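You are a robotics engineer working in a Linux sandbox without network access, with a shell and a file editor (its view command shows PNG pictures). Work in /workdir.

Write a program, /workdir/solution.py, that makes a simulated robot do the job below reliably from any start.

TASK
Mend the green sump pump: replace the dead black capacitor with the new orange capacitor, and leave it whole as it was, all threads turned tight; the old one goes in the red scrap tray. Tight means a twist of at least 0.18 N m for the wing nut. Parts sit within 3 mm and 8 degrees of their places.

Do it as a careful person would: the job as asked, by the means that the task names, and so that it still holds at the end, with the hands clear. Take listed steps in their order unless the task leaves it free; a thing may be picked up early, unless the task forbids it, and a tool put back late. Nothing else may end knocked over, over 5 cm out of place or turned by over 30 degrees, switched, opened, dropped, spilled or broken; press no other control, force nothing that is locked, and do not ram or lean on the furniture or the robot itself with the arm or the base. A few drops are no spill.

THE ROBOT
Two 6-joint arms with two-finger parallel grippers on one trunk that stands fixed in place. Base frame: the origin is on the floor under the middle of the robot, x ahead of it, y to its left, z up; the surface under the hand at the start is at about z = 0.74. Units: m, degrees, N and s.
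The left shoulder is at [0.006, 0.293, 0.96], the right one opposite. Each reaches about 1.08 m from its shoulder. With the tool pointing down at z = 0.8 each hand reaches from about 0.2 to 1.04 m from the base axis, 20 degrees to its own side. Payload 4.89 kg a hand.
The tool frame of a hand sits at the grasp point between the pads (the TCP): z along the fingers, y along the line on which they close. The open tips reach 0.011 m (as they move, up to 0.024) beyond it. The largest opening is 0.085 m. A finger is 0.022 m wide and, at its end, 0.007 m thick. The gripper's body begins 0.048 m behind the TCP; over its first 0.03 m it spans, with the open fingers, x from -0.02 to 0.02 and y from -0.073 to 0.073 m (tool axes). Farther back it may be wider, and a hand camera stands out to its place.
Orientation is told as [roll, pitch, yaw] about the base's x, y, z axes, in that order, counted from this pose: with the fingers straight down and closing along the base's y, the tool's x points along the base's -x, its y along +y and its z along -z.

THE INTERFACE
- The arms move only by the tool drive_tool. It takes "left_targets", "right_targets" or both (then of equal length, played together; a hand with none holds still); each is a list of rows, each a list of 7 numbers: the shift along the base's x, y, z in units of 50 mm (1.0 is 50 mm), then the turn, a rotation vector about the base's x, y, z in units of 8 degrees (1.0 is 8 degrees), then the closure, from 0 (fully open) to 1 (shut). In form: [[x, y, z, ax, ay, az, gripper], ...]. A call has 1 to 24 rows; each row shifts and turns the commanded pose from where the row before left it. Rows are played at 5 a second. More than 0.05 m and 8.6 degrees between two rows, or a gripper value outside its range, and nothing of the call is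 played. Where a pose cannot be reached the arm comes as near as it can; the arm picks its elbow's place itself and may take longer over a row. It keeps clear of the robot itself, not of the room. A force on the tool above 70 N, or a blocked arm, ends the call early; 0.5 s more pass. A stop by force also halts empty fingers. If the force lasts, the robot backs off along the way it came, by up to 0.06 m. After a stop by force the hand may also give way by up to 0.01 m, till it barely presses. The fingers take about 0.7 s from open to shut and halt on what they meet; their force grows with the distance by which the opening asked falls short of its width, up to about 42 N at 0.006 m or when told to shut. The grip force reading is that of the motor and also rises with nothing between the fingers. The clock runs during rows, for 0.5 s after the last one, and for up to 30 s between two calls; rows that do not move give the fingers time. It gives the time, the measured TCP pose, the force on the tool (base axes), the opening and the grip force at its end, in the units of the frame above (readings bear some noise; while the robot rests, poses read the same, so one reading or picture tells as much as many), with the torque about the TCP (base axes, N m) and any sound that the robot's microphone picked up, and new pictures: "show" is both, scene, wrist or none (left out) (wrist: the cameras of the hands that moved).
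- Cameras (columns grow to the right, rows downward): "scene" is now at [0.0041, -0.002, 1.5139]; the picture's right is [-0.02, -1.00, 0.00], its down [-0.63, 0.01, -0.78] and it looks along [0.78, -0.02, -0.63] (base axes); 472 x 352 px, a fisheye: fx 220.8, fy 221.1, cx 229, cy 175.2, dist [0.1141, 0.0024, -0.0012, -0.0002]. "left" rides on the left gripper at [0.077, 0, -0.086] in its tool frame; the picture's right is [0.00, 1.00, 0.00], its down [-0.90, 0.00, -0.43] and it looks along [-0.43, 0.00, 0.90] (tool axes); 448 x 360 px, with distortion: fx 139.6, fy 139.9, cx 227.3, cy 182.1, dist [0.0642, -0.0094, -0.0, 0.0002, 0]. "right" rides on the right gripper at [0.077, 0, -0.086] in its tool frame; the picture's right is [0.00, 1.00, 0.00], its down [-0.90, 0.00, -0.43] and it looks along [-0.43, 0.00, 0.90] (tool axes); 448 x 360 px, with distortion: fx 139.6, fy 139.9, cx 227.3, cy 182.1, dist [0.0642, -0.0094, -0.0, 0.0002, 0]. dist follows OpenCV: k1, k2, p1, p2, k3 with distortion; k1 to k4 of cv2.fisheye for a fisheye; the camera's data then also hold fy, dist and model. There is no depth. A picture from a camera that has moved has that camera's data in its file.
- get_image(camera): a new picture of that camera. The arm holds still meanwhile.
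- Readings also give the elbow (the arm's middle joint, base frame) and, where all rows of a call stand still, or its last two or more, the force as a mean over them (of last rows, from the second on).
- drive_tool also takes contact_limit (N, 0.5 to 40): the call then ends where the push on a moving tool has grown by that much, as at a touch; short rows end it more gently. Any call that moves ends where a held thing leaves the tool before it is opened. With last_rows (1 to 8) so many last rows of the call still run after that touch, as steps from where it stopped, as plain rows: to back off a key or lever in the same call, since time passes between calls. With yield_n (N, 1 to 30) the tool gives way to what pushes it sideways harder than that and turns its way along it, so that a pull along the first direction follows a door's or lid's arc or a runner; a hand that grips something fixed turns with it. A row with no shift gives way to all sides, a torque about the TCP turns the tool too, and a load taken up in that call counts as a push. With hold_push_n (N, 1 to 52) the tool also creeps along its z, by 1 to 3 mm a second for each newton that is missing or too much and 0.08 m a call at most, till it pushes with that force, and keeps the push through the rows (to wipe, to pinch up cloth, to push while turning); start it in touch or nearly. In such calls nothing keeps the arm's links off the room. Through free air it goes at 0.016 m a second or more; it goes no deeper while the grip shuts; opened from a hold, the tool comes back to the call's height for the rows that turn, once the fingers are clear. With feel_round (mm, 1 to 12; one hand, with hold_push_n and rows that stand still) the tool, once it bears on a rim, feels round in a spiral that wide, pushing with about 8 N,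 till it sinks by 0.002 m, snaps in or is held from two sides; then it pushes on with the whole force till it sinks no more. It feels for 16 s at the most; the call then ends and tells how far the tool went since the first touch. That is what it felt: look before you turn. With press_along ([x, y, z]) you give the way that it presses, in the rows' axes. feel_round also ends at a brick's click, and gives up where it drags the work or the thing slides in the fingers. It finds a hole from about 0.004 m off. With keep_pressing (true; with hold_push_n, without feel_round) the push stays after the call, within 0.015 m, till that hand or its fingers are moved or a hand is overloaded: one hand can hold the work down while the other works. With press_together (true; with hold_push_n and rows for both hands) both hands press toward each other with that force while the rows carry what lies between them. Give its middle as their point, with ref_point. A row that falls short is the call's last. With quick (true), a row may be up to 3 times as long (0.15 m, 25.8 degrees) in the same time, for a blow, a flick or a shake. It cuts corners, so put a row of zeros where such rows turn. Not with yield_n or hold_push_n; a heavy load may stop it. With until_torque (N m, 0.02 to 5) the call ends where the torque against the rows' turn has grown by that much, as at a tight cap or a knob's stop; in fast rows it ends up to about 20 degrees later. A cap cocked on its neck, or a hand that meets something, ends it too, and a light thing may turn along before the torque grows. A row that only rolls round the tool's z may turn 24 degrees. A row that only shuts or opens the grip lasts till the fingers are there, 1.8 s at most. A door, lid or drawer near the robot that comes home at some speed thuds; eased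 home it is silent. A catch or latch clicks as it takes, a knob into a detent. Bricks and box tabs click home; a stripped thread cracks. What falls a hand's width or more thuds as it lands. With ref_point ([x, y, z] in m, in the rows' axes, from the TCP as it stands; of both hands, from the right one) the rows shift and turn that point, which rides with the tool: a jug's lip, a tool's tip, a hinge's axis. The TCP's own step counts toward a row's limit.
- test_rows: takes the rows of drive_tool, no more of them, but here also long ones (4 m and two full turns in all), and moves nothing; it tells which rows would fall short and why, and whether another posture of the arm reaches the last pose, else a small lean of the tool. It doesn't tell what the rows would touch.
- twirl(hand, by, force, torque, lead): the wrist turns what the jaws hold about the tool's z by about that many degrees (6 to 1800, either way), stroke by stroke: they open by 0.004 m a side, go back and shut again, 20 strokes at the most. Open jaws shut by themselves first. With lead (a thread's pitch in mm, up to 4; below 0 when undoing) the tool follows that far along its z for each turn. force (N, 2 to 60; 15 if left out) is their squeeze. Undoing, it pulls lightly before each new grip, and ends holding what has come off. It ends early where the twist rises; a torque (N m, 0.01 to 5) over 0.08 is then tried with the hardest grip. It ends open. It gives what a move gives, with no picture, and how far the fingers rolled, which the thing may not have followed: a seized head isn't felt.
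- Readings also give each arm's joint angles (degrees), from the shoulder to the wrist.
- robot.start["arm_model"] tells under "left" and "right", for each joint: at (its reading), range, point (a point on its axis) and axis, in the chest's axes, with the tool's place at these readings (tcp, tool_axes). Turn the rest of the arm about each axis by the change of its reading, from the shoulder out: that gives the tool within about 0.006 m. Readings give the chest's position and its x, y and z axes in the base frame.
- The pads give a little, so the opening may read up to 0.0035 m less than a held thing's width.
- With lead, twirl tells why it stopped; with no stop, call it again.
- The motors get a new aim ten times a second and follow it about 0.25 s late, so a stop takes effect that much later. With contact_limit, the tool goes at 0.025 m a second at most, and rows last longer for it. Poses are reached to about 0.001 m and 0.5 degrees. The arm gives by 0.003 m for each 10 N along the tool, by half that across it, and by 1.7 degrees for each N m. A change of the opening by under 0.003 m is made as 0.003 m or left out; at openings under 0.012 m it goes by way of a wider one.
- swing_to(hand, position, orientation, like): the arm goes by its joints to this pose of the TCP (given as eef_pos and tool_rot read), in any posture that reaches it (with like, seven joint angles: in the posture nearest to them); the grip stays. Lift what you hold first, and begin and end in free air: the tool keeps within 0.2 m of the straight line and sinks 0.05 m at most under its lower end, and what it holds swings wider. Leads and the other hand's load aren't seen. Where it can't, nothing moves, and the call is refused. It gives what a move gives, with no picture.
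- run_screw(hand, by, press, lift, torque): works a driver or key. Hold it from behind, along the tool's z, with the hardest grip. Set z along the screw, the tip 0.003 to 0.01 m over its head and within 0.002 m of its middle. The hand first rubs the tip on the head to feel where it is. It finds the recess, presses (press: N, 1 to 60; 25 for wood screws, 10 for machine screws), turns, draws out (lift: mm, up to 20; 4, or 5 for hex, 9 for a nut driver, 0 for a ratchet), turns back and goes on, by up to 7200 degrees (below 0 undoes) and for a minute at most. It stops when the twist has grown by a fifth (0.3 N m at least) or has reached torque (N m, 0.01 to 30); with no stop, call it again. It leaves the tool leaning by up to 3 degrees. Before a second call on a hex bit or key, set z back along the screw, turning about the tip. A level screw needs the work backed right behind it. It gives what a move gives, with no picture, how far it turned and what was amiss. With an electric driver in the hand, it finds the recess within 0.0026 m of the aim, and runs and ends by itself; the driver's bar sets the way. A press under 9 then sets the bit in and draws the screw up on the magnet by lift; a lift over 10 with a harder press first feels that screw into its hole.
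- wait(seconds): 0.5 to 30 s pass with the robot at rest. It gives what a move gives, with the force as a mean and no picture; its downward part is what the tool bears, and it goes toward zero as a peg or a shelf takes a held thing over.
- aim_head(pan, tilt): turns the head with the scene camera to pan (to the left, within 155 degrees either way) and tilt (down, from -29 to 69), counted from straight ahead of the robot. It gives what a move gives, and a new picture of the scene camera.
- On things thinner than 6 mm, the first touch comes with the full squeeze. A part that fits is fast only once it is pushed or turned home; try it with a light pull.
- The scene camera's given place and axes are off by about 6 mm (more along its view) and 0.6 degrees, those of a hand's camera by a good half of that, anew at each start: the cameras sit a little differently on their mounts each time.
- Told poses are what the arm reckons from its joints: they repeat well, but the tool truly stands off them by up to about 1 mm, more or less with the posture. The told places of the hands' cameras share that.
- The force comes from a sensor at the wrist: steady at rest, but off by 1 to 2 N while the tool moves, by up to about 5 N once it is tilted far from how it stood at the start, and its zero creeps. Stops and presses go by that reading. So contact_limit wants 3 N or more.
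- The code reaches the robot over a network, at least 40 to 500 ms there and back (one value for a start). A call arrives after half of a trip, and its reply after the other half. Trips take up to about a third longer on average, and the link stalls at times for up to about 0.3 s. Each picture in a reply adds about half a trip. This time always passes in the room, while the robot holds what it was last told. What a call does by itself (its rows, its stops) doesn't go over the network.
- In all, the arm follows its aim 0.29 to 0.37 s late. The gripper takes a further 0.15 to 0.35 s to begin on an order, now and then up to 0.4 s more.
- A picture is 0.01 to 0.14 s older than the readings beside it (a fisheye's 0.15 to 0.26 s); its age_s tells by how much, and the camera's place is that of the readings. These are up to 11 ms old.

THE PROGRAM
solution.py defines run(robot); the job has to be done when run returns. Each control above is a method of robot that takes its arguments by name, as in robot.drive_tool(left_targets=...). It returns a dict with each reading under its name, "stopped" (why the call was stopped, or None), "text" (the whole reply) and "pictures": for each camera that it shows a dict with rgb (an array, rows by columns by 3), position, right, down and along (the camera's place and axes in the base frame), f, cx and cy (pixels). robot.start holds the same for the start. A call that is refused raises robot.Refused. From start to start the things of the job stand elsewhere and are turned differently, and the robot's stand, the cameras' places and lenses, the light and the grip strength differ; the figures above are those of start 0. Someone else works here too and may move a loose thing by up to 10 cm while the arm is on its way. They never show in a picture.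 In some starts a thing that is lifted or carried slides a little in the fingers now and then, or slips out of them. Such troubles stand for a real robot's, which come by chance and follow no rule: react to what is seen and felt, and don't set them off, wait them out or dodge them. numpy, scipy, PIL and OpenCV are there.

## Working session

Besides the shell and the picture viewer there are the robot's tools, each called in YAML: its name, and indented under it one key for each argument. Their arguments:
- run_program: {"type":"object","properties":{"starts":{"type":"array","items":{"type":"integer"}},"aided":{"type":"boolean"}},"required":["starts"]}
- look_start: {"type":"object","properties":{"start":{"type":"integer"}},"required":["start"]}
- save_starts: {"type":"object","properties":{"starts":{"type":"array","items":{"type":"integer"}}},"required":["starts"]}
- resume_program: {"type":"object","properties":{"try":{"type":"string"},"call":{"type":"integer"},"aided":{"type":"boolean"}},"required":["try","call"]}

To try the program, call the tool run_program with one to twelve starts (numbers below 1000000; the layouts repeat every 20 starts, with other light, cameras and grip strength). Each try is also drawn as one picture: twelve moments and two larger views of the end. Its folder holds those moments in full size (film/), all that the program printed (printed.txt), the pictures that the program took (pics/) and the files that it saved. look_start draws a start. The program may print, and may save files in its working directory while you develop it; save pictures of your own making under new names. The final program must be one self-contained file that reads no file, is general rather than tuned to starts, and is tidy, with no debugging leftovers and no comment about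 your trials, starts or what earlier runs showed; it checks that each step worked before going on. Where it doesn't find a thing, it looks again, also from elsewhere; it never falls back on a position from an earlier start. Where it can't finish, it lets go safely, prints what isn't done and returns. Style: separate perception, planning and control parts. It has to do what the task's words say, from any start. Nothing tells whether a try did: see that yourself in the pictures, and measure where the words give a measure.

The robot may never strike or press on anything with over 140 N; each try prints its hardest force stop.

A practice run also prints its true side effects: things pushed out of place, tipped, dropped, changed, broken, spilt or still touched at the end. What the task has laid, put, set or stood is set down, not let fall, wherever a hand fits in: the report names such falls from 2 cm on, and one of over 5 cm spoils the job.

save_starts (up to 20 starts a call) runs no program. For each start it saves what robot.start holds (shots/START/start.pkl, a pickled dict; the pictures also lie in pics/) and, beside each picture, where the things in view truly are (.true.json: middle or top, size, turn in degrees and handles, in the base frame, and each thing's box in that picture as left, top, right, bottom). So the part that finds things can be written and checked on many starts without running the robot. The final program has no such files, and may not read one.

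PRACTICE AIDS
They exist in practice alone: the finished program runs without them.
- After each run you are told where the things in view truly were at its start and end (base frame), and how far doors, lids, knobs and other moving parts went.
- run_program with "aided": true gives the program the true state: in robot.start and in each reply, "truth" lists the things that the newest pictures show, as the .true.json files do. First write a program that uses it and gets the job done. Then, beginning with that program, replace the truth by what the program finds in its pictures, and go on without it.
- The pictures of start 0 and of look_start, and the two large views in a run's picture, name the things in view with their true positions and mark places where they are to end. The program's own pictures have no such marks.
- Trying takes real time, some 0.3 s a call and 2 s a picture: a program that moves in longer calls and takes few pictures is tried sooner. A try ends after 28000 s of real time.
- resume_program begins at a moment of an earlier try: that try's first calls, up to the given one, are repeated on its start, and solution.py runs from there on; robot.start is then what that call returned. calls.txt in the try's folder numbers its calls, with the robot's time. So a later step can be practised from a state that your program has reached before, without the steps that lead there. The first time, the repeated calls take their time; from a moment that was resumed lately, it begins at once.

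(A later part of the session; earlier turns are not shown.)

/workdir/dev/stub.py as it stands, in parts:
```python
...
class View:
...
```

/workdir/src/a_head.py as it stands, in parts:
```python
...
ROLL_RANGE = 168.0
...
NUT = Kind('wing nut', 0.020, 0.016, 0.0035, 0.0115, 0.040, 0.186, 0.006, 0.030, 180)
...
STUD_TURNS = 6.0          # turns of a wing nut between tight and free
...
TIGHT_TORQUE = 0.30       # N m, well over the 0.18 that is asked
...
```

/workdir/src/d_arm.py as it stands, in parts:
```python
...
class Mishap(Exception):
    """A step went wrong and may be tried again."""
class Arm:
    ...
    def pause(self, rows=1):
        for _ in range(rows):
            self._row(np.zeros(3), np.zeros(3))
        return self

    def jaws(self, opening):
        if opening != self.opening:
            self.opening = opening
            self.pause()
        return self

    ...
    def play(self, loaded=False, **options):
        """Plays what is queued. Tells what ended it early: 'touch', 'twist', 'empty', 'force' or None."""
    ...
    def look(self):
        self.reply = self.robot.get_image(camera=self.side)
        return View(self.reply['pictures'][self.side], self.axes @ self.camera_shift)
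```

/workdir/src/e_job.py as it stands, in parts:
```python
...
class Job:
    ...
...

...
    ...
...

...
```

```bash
            rough = find_pump(view)
            if rough is not None:
                break
        if rough is None:
            raise Failure('the pump was not found')
        self.bench = Bench(rough, 0.0)
        arm = self.use(working_side(self.bench))
        above = rough + np.array([0.0, 0.0, 0.31])
        self.travel(arm, within_reach(arm.side, above, tool_axes(0.0)), 0.0, (0.0, 0.0), FULL_OPENING)
        view = arm.look()
        self.views.append(view)
        self.bench = bench = Bench(*pump_pose(view, rough))
        self.main = working_side(bench)
        bench.parts = [*self.nuts, self.cover, self.bar, self.cap, self.old, self.new, self.tray]
        self.set_homes()
        for part in (self.new, self.tray):
            for view in self.views:
                seen = find_part(view, part.kind, bench.centre, 0.5)
                if seen:
                    part.pos, part.yaw = seen
        for nut in self.nuts:
            self.measure_nut(nut)
        studs = np.array([nut.pos for nut in self.nuts])
        bench.centre = np.append(studs.mean(axis=0)[:2], TABLE)
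        bench.yaw += np.mean([wrap(bearing(stud - bench.centre) - 120 * k - bench.yaw) for k, stud in enumerate(studs)])
        self.set_homes()
        for nut, stud in zip(self.nuts, studs):
            nut.pos, nut.home = stud, np.append(stud[:2], TABLE + NUT.seat)

    def set_homes(self):
        bench = self.bench
        for k, nut in enumerate(self.nuts):
            nut.home, nut.pos = bench.stud(k, NUT.seat), bench.stud(k, NUT_TIGHT)
        for part in (self.cover, self.bar, self.cap, self.old, self.new):
            part.home = bench.on_pump(0, 0, part.kind.seat)
            if part.fitted:
                part.pos, part.yaw = part.home, bench.yaw + 90

    def stud_grasp(self, nut):
        for pitch in np.arange(0.0, 18.1, 1.5):
            grasp = Grasp(self.main, self.bench.yaws(self.main, nut, 0.0, True)[0], pitch)
            if self.bench.rate(grasp, nut, nut.home, True) is not None:
                return grasp
        raise Failure('a wing nut is out of reach')

    def measure_nut(self, nut):
        self.measure(self.use(self.main), nut, self.stud_grasp(nut))

    def hover(self, part, grasp):
        """TCP from which the hand looks at a part."""
        tcp = grasp.tcp(part.kind, part.pos, part.kind.height + 0.02)
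        return within_reach(grasp.side, tcp, grasp.axes)

    def measure(self, arm, part, grasp):
        """Looks at a part from two opposite sides, so that the camera's own offset cancels."""
        tcp = self.hover(part, grasp)
        last = arm.legal_yaw(grasp.yaw, tcp)
        first = arm.legal_yaw(last + 180, tcp)
        cylinders = self.bench.cylinders(part)
        roomy = part.fitted or all(self.bench.clearance(tcp, tool_axes(yaw, grasp.lean), part.kind.opening, cylinders)
                                   > 0.008 for yaw in np.linspace(first, last, 13))
        self.travel(arm, tcp, first if roomy else last, grasp.lean, part.kind.opening)
        sightings = []
        for yaw in ([first, last] if roomy else [last]):
            if sightings:
                arm.roll(yaw).pause(2).play()
            seen = find_part(arm.look(), part.kind, part.pos, 0.012 if part.fitted else 0.15)
            if seen is None:
                raise Mishap(f'the {part.kind.name} is not where it was')
            moved = flat_distance(seen[0], part.pos) > 0.012
            part.pos, part.yaw = seen
            if moved:
                return False
            sightings.append((*seen, arm.axes))
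        if roomy:
            part.pos, part.yaw, shift = merge_sightings(sightings, part.kind)
            arm.camera_shift = arm.camera_shift + shift
        return True

    # ---------------------------------------------------------------- handling parts

    def grip(self, arm, part, grasp):
        """Lowers the open jaws around a part and shuts them on it."""
        kind = part.kind
        tcp = grasp.tcp(kind, part.pos)
        arm.to(np.append(tcp[:2], arm.aim[2]), yaw=arm.legal_yaw(grasp.yaw, tcp), lean=grasp.lean).play()
        if self.lower(arm, tcp, 5.0):
            raise Mishap(f'the fingers met something above the {kind.name}')
        arm.jaws(0.0).pause(2).play(loaded=True)
        if abs(arm.width - kind.width) > min(0.004, 0.5 * kind.width):
            raise Mishap(f'the fingers did not close on the {kind.name}')
        offset = arm.axes.T @ (part.pos - arm.pos) * (1, 0, 1)
        turn = 0.0 if kind is not COVER else 180.0 * round(wrap(part.yaw - arm.yaw) / 180)
        self.load = Load(part, offset, turn, arm.look(), arm.axes, arm.pos)

    def lift(self, arm):
        """Draws the held part straight up, clear of where it sat."""
        part = self.load.part
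        start = arm.aim
        arm.to(start + UP * min(0.012, part.kind.entry + 0.006), 0.003)
        arm.to(start + UP * (part.kind.draw if part.fitted else 0.03), 0.012)
        part.fitted = False
        self.expect_free(arm, arm.play())

    def carry(self, arm, foot, grasp, height):
        """Brings the held part that high over a place. Gives the TCP at which it would stand there."""
        tcp = foot - grasp.axes @ self.load.offset
        self.travel(arm, tcp + UP * height, grasp.yaw, grasp.lean)
        return tcp

    def release(self, arm):
        """Opens the jaws and draws them up off the part."""
        load, self.load = self.load, None
        part = load.part
        part.pos, part.yaw = arm.pos + arm.axes @ load.offset, wrap(arm.yaw + load.turn)
        arm.jaws(part.kind.opening).pause().play()
        arm.to(arm.aim + UP * (part.kind.height - part.kind.tips + 0.02), 0.012).pause().play()

    def set_down(self, arm, foot, grasp):
        tcp = self.carry(arm, foot, grasp, 0.03)
        arm.look()
        part = self.load.part
        if not self.lower(arm, tcp, 6.0 if part.kind is COVER else 3.5, beyond=0.012, careful=[0.0]):
            raise Mishap(f'the {part.kind.name} found nothing to stand on')
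        self.release(arm)
        part.pos = np.append(part.pos[:2], foot[2])
        seen = find_part(arm.look(), part.kind, part.pos, 0.02)
        if seen is None:
            raise Mishap(f'the {part.kind.name} does not stand where it was set down')
        part.pos, part.yaw = seen

    def feel_in(self, arm, tcp):
        """Lowers the held part into its seat, and feels around for the way in if it bears on a rim."""
        kind = self.load.part.kind
        tolerance = 0.004 if kind is BAR else 0.0025
        free_force = arm.force
        for nudge in SEARCH:
            goal = tcp + (*nudge, 0.0)
            for _ in range(4):
                limit = 6.0 if kind is COVER else 4.0
                self.lower(arm, goal, limit, beyond=0.005, careful=[kind.entry, 0.0])
                height = arm.pos[2] - tcp[2]
                if height < tolerance:
                    return
                push = (arm.force - free_force)[:2]
                if np.linalg.norm(push) < 1.0:
                    break
                goal = np.append(arm.pos[:2] + push / np.linalg.norm(push) * 0.0007, tcp[2])
            self.expect_free(arm, arm.to(np.append(arm.aim[:2], tcp[2] + kind.entry + 0.003), 0.004).play())
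        raise Mishap(f'the {kind.name} did not go in')

    def take(self, part, goal, into_pump, sides, max_pitch=12.0):
        """Measures a part, grips and lifts it. Gives the arm, and the grasp to have at the goal."""
        for _ in range(5):
            plans = [self.bench.plan_transfer(side, part, goal, into_pump, max_pitch) for side in sides]
            if not any(plans):
                return None
            _, grasp, _ = min(filter(None, plans), key=lambda plan: plan[0])
            arm = self.use(grasp.side)
            if not self.measure(arm, part, grasp):
                continue
            plan = self.bench.plan_transfer(arm.side, part, goal, into_pump, max_pitch)
            if plan and abs(wrap(plan[1].yaw - grasp.yaw)) < 20:
                self.grip(arm, part, plan[1])
                self.lift(arm)
                return arm, plan[2]
        raise Mishap(f'the {part.kind.name} did not keep still')

    def park(self, part, sides, next_sides):
        place = self.bench.parking_place(part, {*sides, *next_sides})
        taken = None if place is None else self.take(part, place, False, sides, 12.0 if part.fitted else 24.0)
        if not taken:
            raise Failure(f'no way was found to move the {part.kind.name}')
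        self.set_down(taken[0], place, taken[1])

    # ---------------------------------------------------------------- wing nuts

    def fork(self, arm, nut, grasp, turns_out):
        """Brings the open jaws to the height of the wings of a nut that is so many turns out."""
        foot = np.append(nut.home[:2], TABLE + NUT_TIGHT + PITCH * np.clip(turns_out, 0.0, STUD_TURNS - 1))
        return grasp.tcp(NUT, foot, FORK_TIPS)

    def stroke(self, arm, yaw, step=23.5, **options):
        """Rolls to this yaw with the wings between the jaws. Tells whether a rising twist ended it."""
        for _ in range(4):
            stop = arm.roll(yaw, step).pause().play(loaded=True, **options)
            if stop == 'twist':
                return True
            if stop not in (None, 'empty'):
                raise Mishap('the hand met something at a wing nut')
            if stop is None:
                break
        return False

    def regrip(self, arm, tcp, yaw, lean):
        """Opens the jaws, rolls them back and closes them about the wings again."""
        arm.jaws(NUT.opening).play()
        arm.roll(yaw).to(tcp, lean=lean).pause().play()
        arm.jaws(FORK_GAP).pause().play(loaded=True)

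    def unscrew(self, nut):
        """Turns a wing nut off its thread, and lifts it off the stud."""
        arm, grasp = self.use(self.main), self.stud_grasp(nut)
        middle = heading(arm.side, nut.home)
        low, high = middle - ROLL_RANGE, middle + ROLL_RANGE
        start = low + (nut.yaw - low) % 180
        self.travel(arm, self.hover(nut, grasp), start, grasp.lean, NUT.opening)
        arm.look()
        if self.lower(arm, self.fork(arm, nut, grasp, 0.0), 5.0):
            raise Mishap('the fingers met something above a wing nut')
        arm.jaws(FORK_GAP).pause().play(loaded=True)
        self.stroke(arm, start + 30, 6.0)
        self.stroke(arm, high)
        turns = (high - start) / 360
        last = arm.legal_yaw(grasp.yaw, nut.home)
        for needed in (STUD_TURNS + 0.15, STUD_TURNS + 2):
            while True:
                self.regrip(arm, self.fork(arm, nut, grasp, turns + 0.5), low, grasp.lean)
                if turns + (last - high) / 360 + 1 >= needed:
                    break
                self.stroke(arm, high)
                turns += 1
            self.stroke(arm, last + FORK_SLACK)
            arm.jaws(0.02).play()
            arm.roll(last).play()
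            nut.pos = nut.home
            self.grip(arm, nut, grasp)
            if arm.to(arm.aim + UP * 0.010, 0.002).play(contact_limit=7.0) is None:
                self.lift(arm)
                return arm, grasp
            self.load = None
            arm.jaws(FORK_GAP).play()
            self.stroke(arm, high)
            turns += 1
        raise Failure('a wing nut does not come off')

    def tighten(self, arm, nut, grasp):
        """Runs a nut that sits on its stud down the thread, and turns it till the twist is high enough."""
        middle = heading(arm.side, nut.home)
        low, high = middle - ROLL_RANGE, middle + ROLL_RANGE
        arm.to(self.fork(arm, nut, grasp, STUD_TURNS), 0.01).pause().play()
        zero = arm.twist
        arm.jaws(FORK_GAP).pause().play(loaded=True)
        turns, snug = 0.0, False
        while turns < STUD_TURNS + 4:
            before = arm.yaw
            if snug:
                self.stroke(arm, max(low, arm.yaw - 5), 2.5)
            else:
                snug = self.stroke(arm, low, 23.5 if turns < STUD_TURNS - 2 else 14.0, until_torque=0.12)
            turns += (before - arm.yaw) / 360
            if arm.twist - zero < TIGHT_TORQUE and arm.yaw < low + 1:
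                back = arm.yaw + (180 if snug else 2 * ROLL_RANGE)
                turns += 0.0 if snug else (360 - 2 * ROLL_RANGE) / 360
                self.regrip(arm, self.fork(arm, nut, grasp, STUD_TURNS - 0.5 - turns), back, grasp.lean)
            if arm.twist - zero >= TIGHT_TORQUE:
                break
            snug = snug and (before - arm.yaw > 0) and True
        else:
            raise Mishap('a wing nut turns without drawing tight')
        arm.jaws(NUT.opening).pause().play()
        nut.pos = np.append(nut.home[:2], TABLE + NUT_TIGHT)
        arm.to(self.hover(nut, grasp), 0.012).pause().play()
        arm.look()

    # ---------------------------------------------------------------- the steps

    def remove(self, part):
        if part.kind is NUT:
            place = self.bench.parking_place(part, {self.main})
            arm, grasp = self.unscrew(part)
            self.set_down(arm, place, grasp)
        else:
            self.park(part, [self.main], [self.main])

    def scrap(self):
        old, tray = self.old, self.tray
        side = min(ARM_AXIS, key=lambda side: flat_distance(tray.pos, ARM_AXIS[side]))
        if not old.fitted:
            arm = self.use(side)
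            tcp = within_reach(side, tray.pos + UP * 0.2, tool_axes(0.0))
            self.travel(arm, tcp, 0.0, (0.0, 0.0), FULL_OPENING)
            arm.look()
            return
        goal = tray.pos + UP * TRAY_FLOOR
        taken = self.take(old, goal, False, [self.main], 0.0)
        if not taken:
            self.park(old, [self.main], [side])
            taken = self.take(old, goal, False, [side], 24.0)
        arm, grasp = taken
        self.carry(arm, goal, grasp, 0.09)
        seen = find_part(arm.look(), TRAY, tray.pos, 0.15)
        tray.pos, tray.yaw = seen
        self.set_down(arm, tray.pos + UP * TRAY_FLOOR, grasp)

    def refit(self, part):
        pitch = 18.0 if part.kind is NUT else 0.0
        taken = self.take(part, part.home, True, [self.main], pitch)
        if not taken:
            side = min(ARM_AXIS, key=lambda side: flat_distance(part.pos, ARM_AXIS[side]))
            self.park(part, [side], [self.main])
            taken = self.take(part, part.home, True, [self.main], 18.0)
        arm, grasp = taken
        tcp = self.carry(arm, part.home, grasp, part.kind.entry + 0.012)
        if has_slid(self.load, arm.look(), arm.pos, arm.axes):
            raise Mishap(f'the {part.kind.name} slid in the fingers')
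        self.feel_in(arm, tcp)
        part.fitted = True
        if part.kind is NUT:
            self.load = None
            arm.jaws(0.02).pause().play()
            self.tighten(arm, part, grasp)
            return
        self.release(arm)
        part.pos = part.home
        if part.kind is BAR:
            self.snap_bar(arm)
        arm.look()

    def snap_bar(self, arm):
        top = self.bar.home + UP * (BAR.height + fingertip_reach(0.0))
        arm.jaws(0.0).play()
        self.lower(arm, top, 4.0, beyond=0.004, careful=[0.002])
        for _ in range(8):
            arm.to(arm.aim - UP * 0.002, 0.001).pause().play(loaded=True)
            if arm.heard('snap') or arm.force[2] > 34:
                break
        arm.to(top + UP * 0.02, 0.006).play()
        arm.jaws(BAR.opening).pause().play()


def run(robot):
    job = Job(robot)
    steps = job.steps()
    for done, (name, step) in enumerate(steps):
        try:
            step()
        except (Mishap, Failure, robot.Refused) as trouble:
            print(f'Stopped: {trouble}. Not done: ' + '; '.join(name for name, _ in steps[done:]))
            break
    else:
        job.rest(job.arms[job.busy])
        print('The pump is mended.')
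EOF
cat > dev/stub.py <<'EOF'
# dev-only perception stub (truth)
LAST = {}
class View:
    def __init__(self, pic, shift=None):
        self.pic = pic; self.truth = LAST['truth']
NAMES = {'wing nut':'wing nut','cover':'cover','clamp bar':'bar','cushion cap':'cushion','dead capacitor':'black','new capacitor':'orange','scrap tray':'tray'}
def _things(view, kind):
    out=[]
    for t in view.truth:
        if NAMES[kind.name] in t['name']:
            if 'top' in t: p=np.array([*t['top'][:2],TABLE])
            elif kind is COVER: p=np.array([*t['handles'][0][:2],t['foot_top_z'][0]])
            else: p=np.array([*t['centre'][:2],t['foot_top_z'][0]])
            out.append((p,t['yaw']+(180 if kind is COVER else 0),t.get('tilt',0)))
    return out
def find_part(view, kind, near, radius):
    c=[t for t in _things(view,kind) if flat_distance(t[0],near)<radius and t[2]<10]
    if not c:
        print('   not found',kind.name,near,_things(view,kind)); return None
    return min(c,key=lambda t:flat_distance(t[0],near))[:2]
def find_pump(view):
    c=_things(view,COVER)
    return np.array([*c[0][0][:2],TABLE]) if c else None
def pump_pose(view, rough): return find_pump(view), 0.0
def merge_sightings(s, kind): return s[-1][0], s[-1][1], np.zeros(3)
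def has_slid(load, view, pos, axes):
    c=_things(view,load.part.kind); e=pos+axes@load.offset
    if c:
        t=min(c,key=lambda t:np.linalg.norm(t[0]-e)); print('   in hand',load.part.kind.name,np.round((t[0]-e)*1000,1),t[2])
    return False
EOF
cat > dev/dbg.py <<'EOF'


# ---------------- dev-only logging wrapper
import inspect, pickle, traceback, time
class Spy:
    def __init__(s, robot):
        s._r=robot; s.start=robot.start; s.Refused=robot.Refused; s.log=[]; s.n=0
        LAST['truth']=robot.start.get('truth',[])
    def __getattr__(s, name):
        f=getattr(s._r,name)
        def call(**kw):
            tags=[]; fr=inspect.currentframe().f_back; part=None
            while fr and fr.f_code.co_name not in ('run','_run'):
                tags.append(fr.f_code.co_name); p=fr.f_locals.get('part') or fr.f_locals.get('nut')
                if part is None and isinstance(p,Part): part=(p.kind.name,None if p.pos is None else p.pos.copy(),p.yaw,p.fitted)
                fr=fr.f_back
            s.n+=1
            res=f(**kw)
            LAST['truth']=res.get('truth',[])
            e={k:v for k,v in res.items() if k!='pictures'}
            e['pics']={c:{k:v for k,v in p.items() if k!='rgb'} for c,p in (res.get('pictures') or {}).items()}
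            e.update(n=s.n,fn=name,kw=kw,tags=tags[::-1],part=part)
            job=LAST.get('job')
            if job and job.load: e['load']=(job.load.part.kind.name,job.load.offset.copy())
            s.log.append(e)
            return res
        return call
_run=run
_init=Job.__init__
def _spy_init(self,robot):
    _init(self,robot); LAST['job']=self
Job.__init__=_spy_init
def run(robot):
    spy=Spy(robot); t0=time.process_time()
    try: _run(spy)
    except Exception: traceback.print_exc()
    finally:
        pickle.dump(spy.log,open('log.pkl','wb'))
        print('calls',spy.n,'t',spy.log[-1]['t'],'cpu',round(time.process_time()-t0,1))
EOF
cat > dev/mk.sh <<'EOF'
#!/bin/bash
cd /workdir
case $1 in
 stub) cat src/a_head.py dev/stub.py src/c_planning.py src/d_arm.py src/e_job.py dev/dbg.py > solution.py;;
 dev) cat src/a_head.py src/b_perception.py src/c_planning.py src/d_arm.py src/e_job.py > solution.py; echo "LAST = {}" >> solution.py; cat dev/dbg.py >> solution.py;;
 final) cat src/a_head.py src/b_perception.py src/c_planning.py src/d_arm.py src/e_job.py > solution.py;;
esac
python3 -c "import solution" && echo built
EOF
chmod +x dev/mk.sh; dev/mk.sh stub; grep -h "T " runs/008_start5/printed.txt | awk '{print $2,$3,$4}' | sort | uniq -c | sort -rn | head -20
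```

```text
built
      2 red cushion cap
      2 dead black capacitor
      1 t 663.2 p
      1 t 627.1 p
      1 t 590.6 p
      1 set t 681.6
      1 set t 633.5
      1 set t 597.6
      1 lift t 661.1
      1 lift t 659.4
      1 lift t 657.7
      1 lift t 656.0
      1 lift t 654.3
      1 lift t 625.1
      1 lift t 623.4
      1 lift t 621.7
      1 lift t 619.9
      1 lift t 618.2
      1 lift t 588.5
      1 lift t 586.8
```

```bash
cd /workdir; python3 - <<'EOF'
s=open('src/e_job.py').read()
a=s.index("        turns, snug = 0.0, False"); b=s.index("        arm.jaws(NUT.opening).pause().play()\n        nut.pos")
s=s[:a]+'''        turns, creep = 0.0, 0.0
        while arm.twist - zero < TIGHT_TORQUE:
            if turns > STUD_TURNS + 4:
                raise Mishap('a wing nut turns without drawing tight')
            before = arm.yaw
            if before < low + 1:
                back = 180.0 if creep > 0 else 2 * ROLL_RANGE
                self.regrip(arm, self.fork(arm, nut, grasp, STUD_TURNS - 0.5 - turns), before + back, grasp.lean)
                turns += (-back % 180) / 360
                continue
            if creep > 0 or arm.twist - zero > 0.1:
                self.stroke(arm, max(low, before - 5), 2.5)
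                creep -= 5
            elif self.stroke(arm, low, 23.5 if turns < STUD_TURNS - 2 else 14.0, until_torque=0.12):
                creep = 60.0
            turns += (before - arm.yaw) / 360
'''+s[b:]
open('src/e_job.py','w').write(s)
EOF
dev/mk.sh stub
```

```text
built
```

run_program:
  starts: [0]
  aided: true

```text
start 0: the program crashed; ended at 11 s after 5 calls; force stops 0; side effects: none; picture: runs/015_start0/film.png
truly, at the start (base frame, m): new orange capacitor middle [0.747, -0.329, 0.767], turned -178.0 degrees; sump pump cover middle [0.857, -0.13, 0.918], turned -90.0 degrees; wing nut middle [0.913, -0.13, 0.93], turned -90.0 degrees; wing nut middle [0.811, -0.071, 0.93], turned -90.0 degrees; wing nut middle [0.811, -0.189, 0.93], turned -90.0 degrees; red scrap tray top [0.743, 0.103, 0.744], turned -55.0 degrees
truly, at the end (base frame, m): new orange capacitor middle [0.747, -0.329, 0.767], turned -178.0 degrees; sump pump cover middle [0.857, -0.13, 0.918], turned -90.0 degrees; wing nut middle [0.913, -0.13, 0.93], turned -90.0 degrees; wing nut middle [0.811, -0.071, 0.93], turned -90.0 degrees; wing nut middle [0.811, -0.189, 0.93], turned -90.0 degrees; red scrap tray top [0.743, 0.103, 0.744], turned -55.0 degrees; green sump pump middle [0.853, -0.142, 0.836], turned -90.0 degrees; red scrap tray middle [0.743, 0.103, 0.755], turned -55.0 degrees; leaflet middle [1.109, -0.385, 0.873], turned -104.0 degrees
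Traceback (most recent call last):
  File "solution.py", line 936, in run
    try: _run(spy)
         ~~~~^^^^^
  File "solution.py", line 895, in run
    step()
    ~~~~^^
  File "solution.py", line 569, in survey
    view = arm.look()
  File "solution.py", line 445, in look
    return View(self.reply['pictures'][self.side], self.axes @ self.camera_shift)
                                                   ^^^^^^^^^
  File "solution.py", line 346, in axes
    return Rotation.from_euler('xyz', self.reading('tool_rot'), degrees=True).as_matrix() @ tool_axes(0.0)
                                      ~~~~~~~~~~~~^^^^^^^^^^^^
  File "solution.py", line 338, in reading
    return np.asarray(self.reply[f'{self.side}_{name}'], float)
                      ~~~~~~~~~~^^^^^^^^^^^^^^^^^^^^^^^
KeyError: 'right_tool_rot'
Traceback (most recent call last):
  File "solution.py", line 940, in run
    print('calls',spy.n,'t',spy.log[-1]['t'],'cpu',round(time.process_time()-t0,1))
                            ~~~~~~~~~~~^^^^^
KeyError: 't'
```

```bash
cd /workdir; python3 - <<'EOF'
s=open('src/d_arm.py').read()
s=s.replace("""        self.reply = self.robot.get_image(camera=self.side)
        return View(self.reply['pictures'][self.side], self.axes @ self.camera_shift)
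""","""        picture = self.robot.get_image(camera=self.side)['pictures'][self.side]
        return View(picture, self.axes @ self.camera_shift)
""")
open('src/d_arm.py','w').write(s)
s=open('dev/dbg.py').read()
s=s.replace("spy.log[-1]['t']","max(e.get('t',0) for e in spy.log)")
open('dev/dbg.py','w').write(s)
EOF
dev/mk.sh stub
```

```text
built
```

run_program:
  starts: [0]
  aided: true

```text
start 0: the program ran to its end; ended at 383 s after 158 calls; force stops 0; side effects: sump nut3 is still touched; picture: runs/016_start0/film.png
truly, at the start (base frame, m): new orange capacitor middle [0.747, -0.329, 0.767], turned -178.0 degrees; sump pump cover middle [0.857, -0.13, 0.918], turned -90.0 degrees; wing nut middle [0.913, -0.13, 0.93], turned -90.0 degrees; wing nut middle [0.811, -0.071, 0.93], turned -90.0 degrees; wing nut middle [0.811, -0.189, 0.93], turned -90.0 degrees; red scrap tray top [0.743, 0.103, 0.744], turned -55.0 degrees
truly, at the end (base frame, m): new orange capacitor middle [0.747, -0.329, 0.767], turned -178.0 degrees; sump pump cover middle [0.862, -0.134, 0.918], turned -82.0 degrees; wing nut middle [0.656, -0.209, 0.75], turned 19.0 degrees; wing nut middle [0.635, -0.129, 0.75], turned 25.0 degrees; wing nut middle [0.824, -0.198, 0.935], turned -69.0 degrees; red scrap tray top [0.743, 0.103, 0.744], turned -55.0 degrees; green sump pump middle [0.86, -0.146, 0.836], turned -83.0 degrees; red scrap tray middle [0.743, 0.103, 0.755], turned -55.0 degrees; leaflet middle [1.109, -0.385, 0.873], turned -104.0 degrees
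Stopped: the fingers did not close on the wing nut. Not done: take off wing nut 3; take off the cover; take off the clamp bar; take off the cushion cap; put the dead capacitor in the tray; fit the new capacitor; fit the cushion cap; fit the clamp bar; fit the cover; fit and tighten wing nut 1; fit and tighten wing nut 2; fit and tighten wing nut 3; check that the dead capacitor is in the tray
calls 158 t 383.4 cpu 0.6
```

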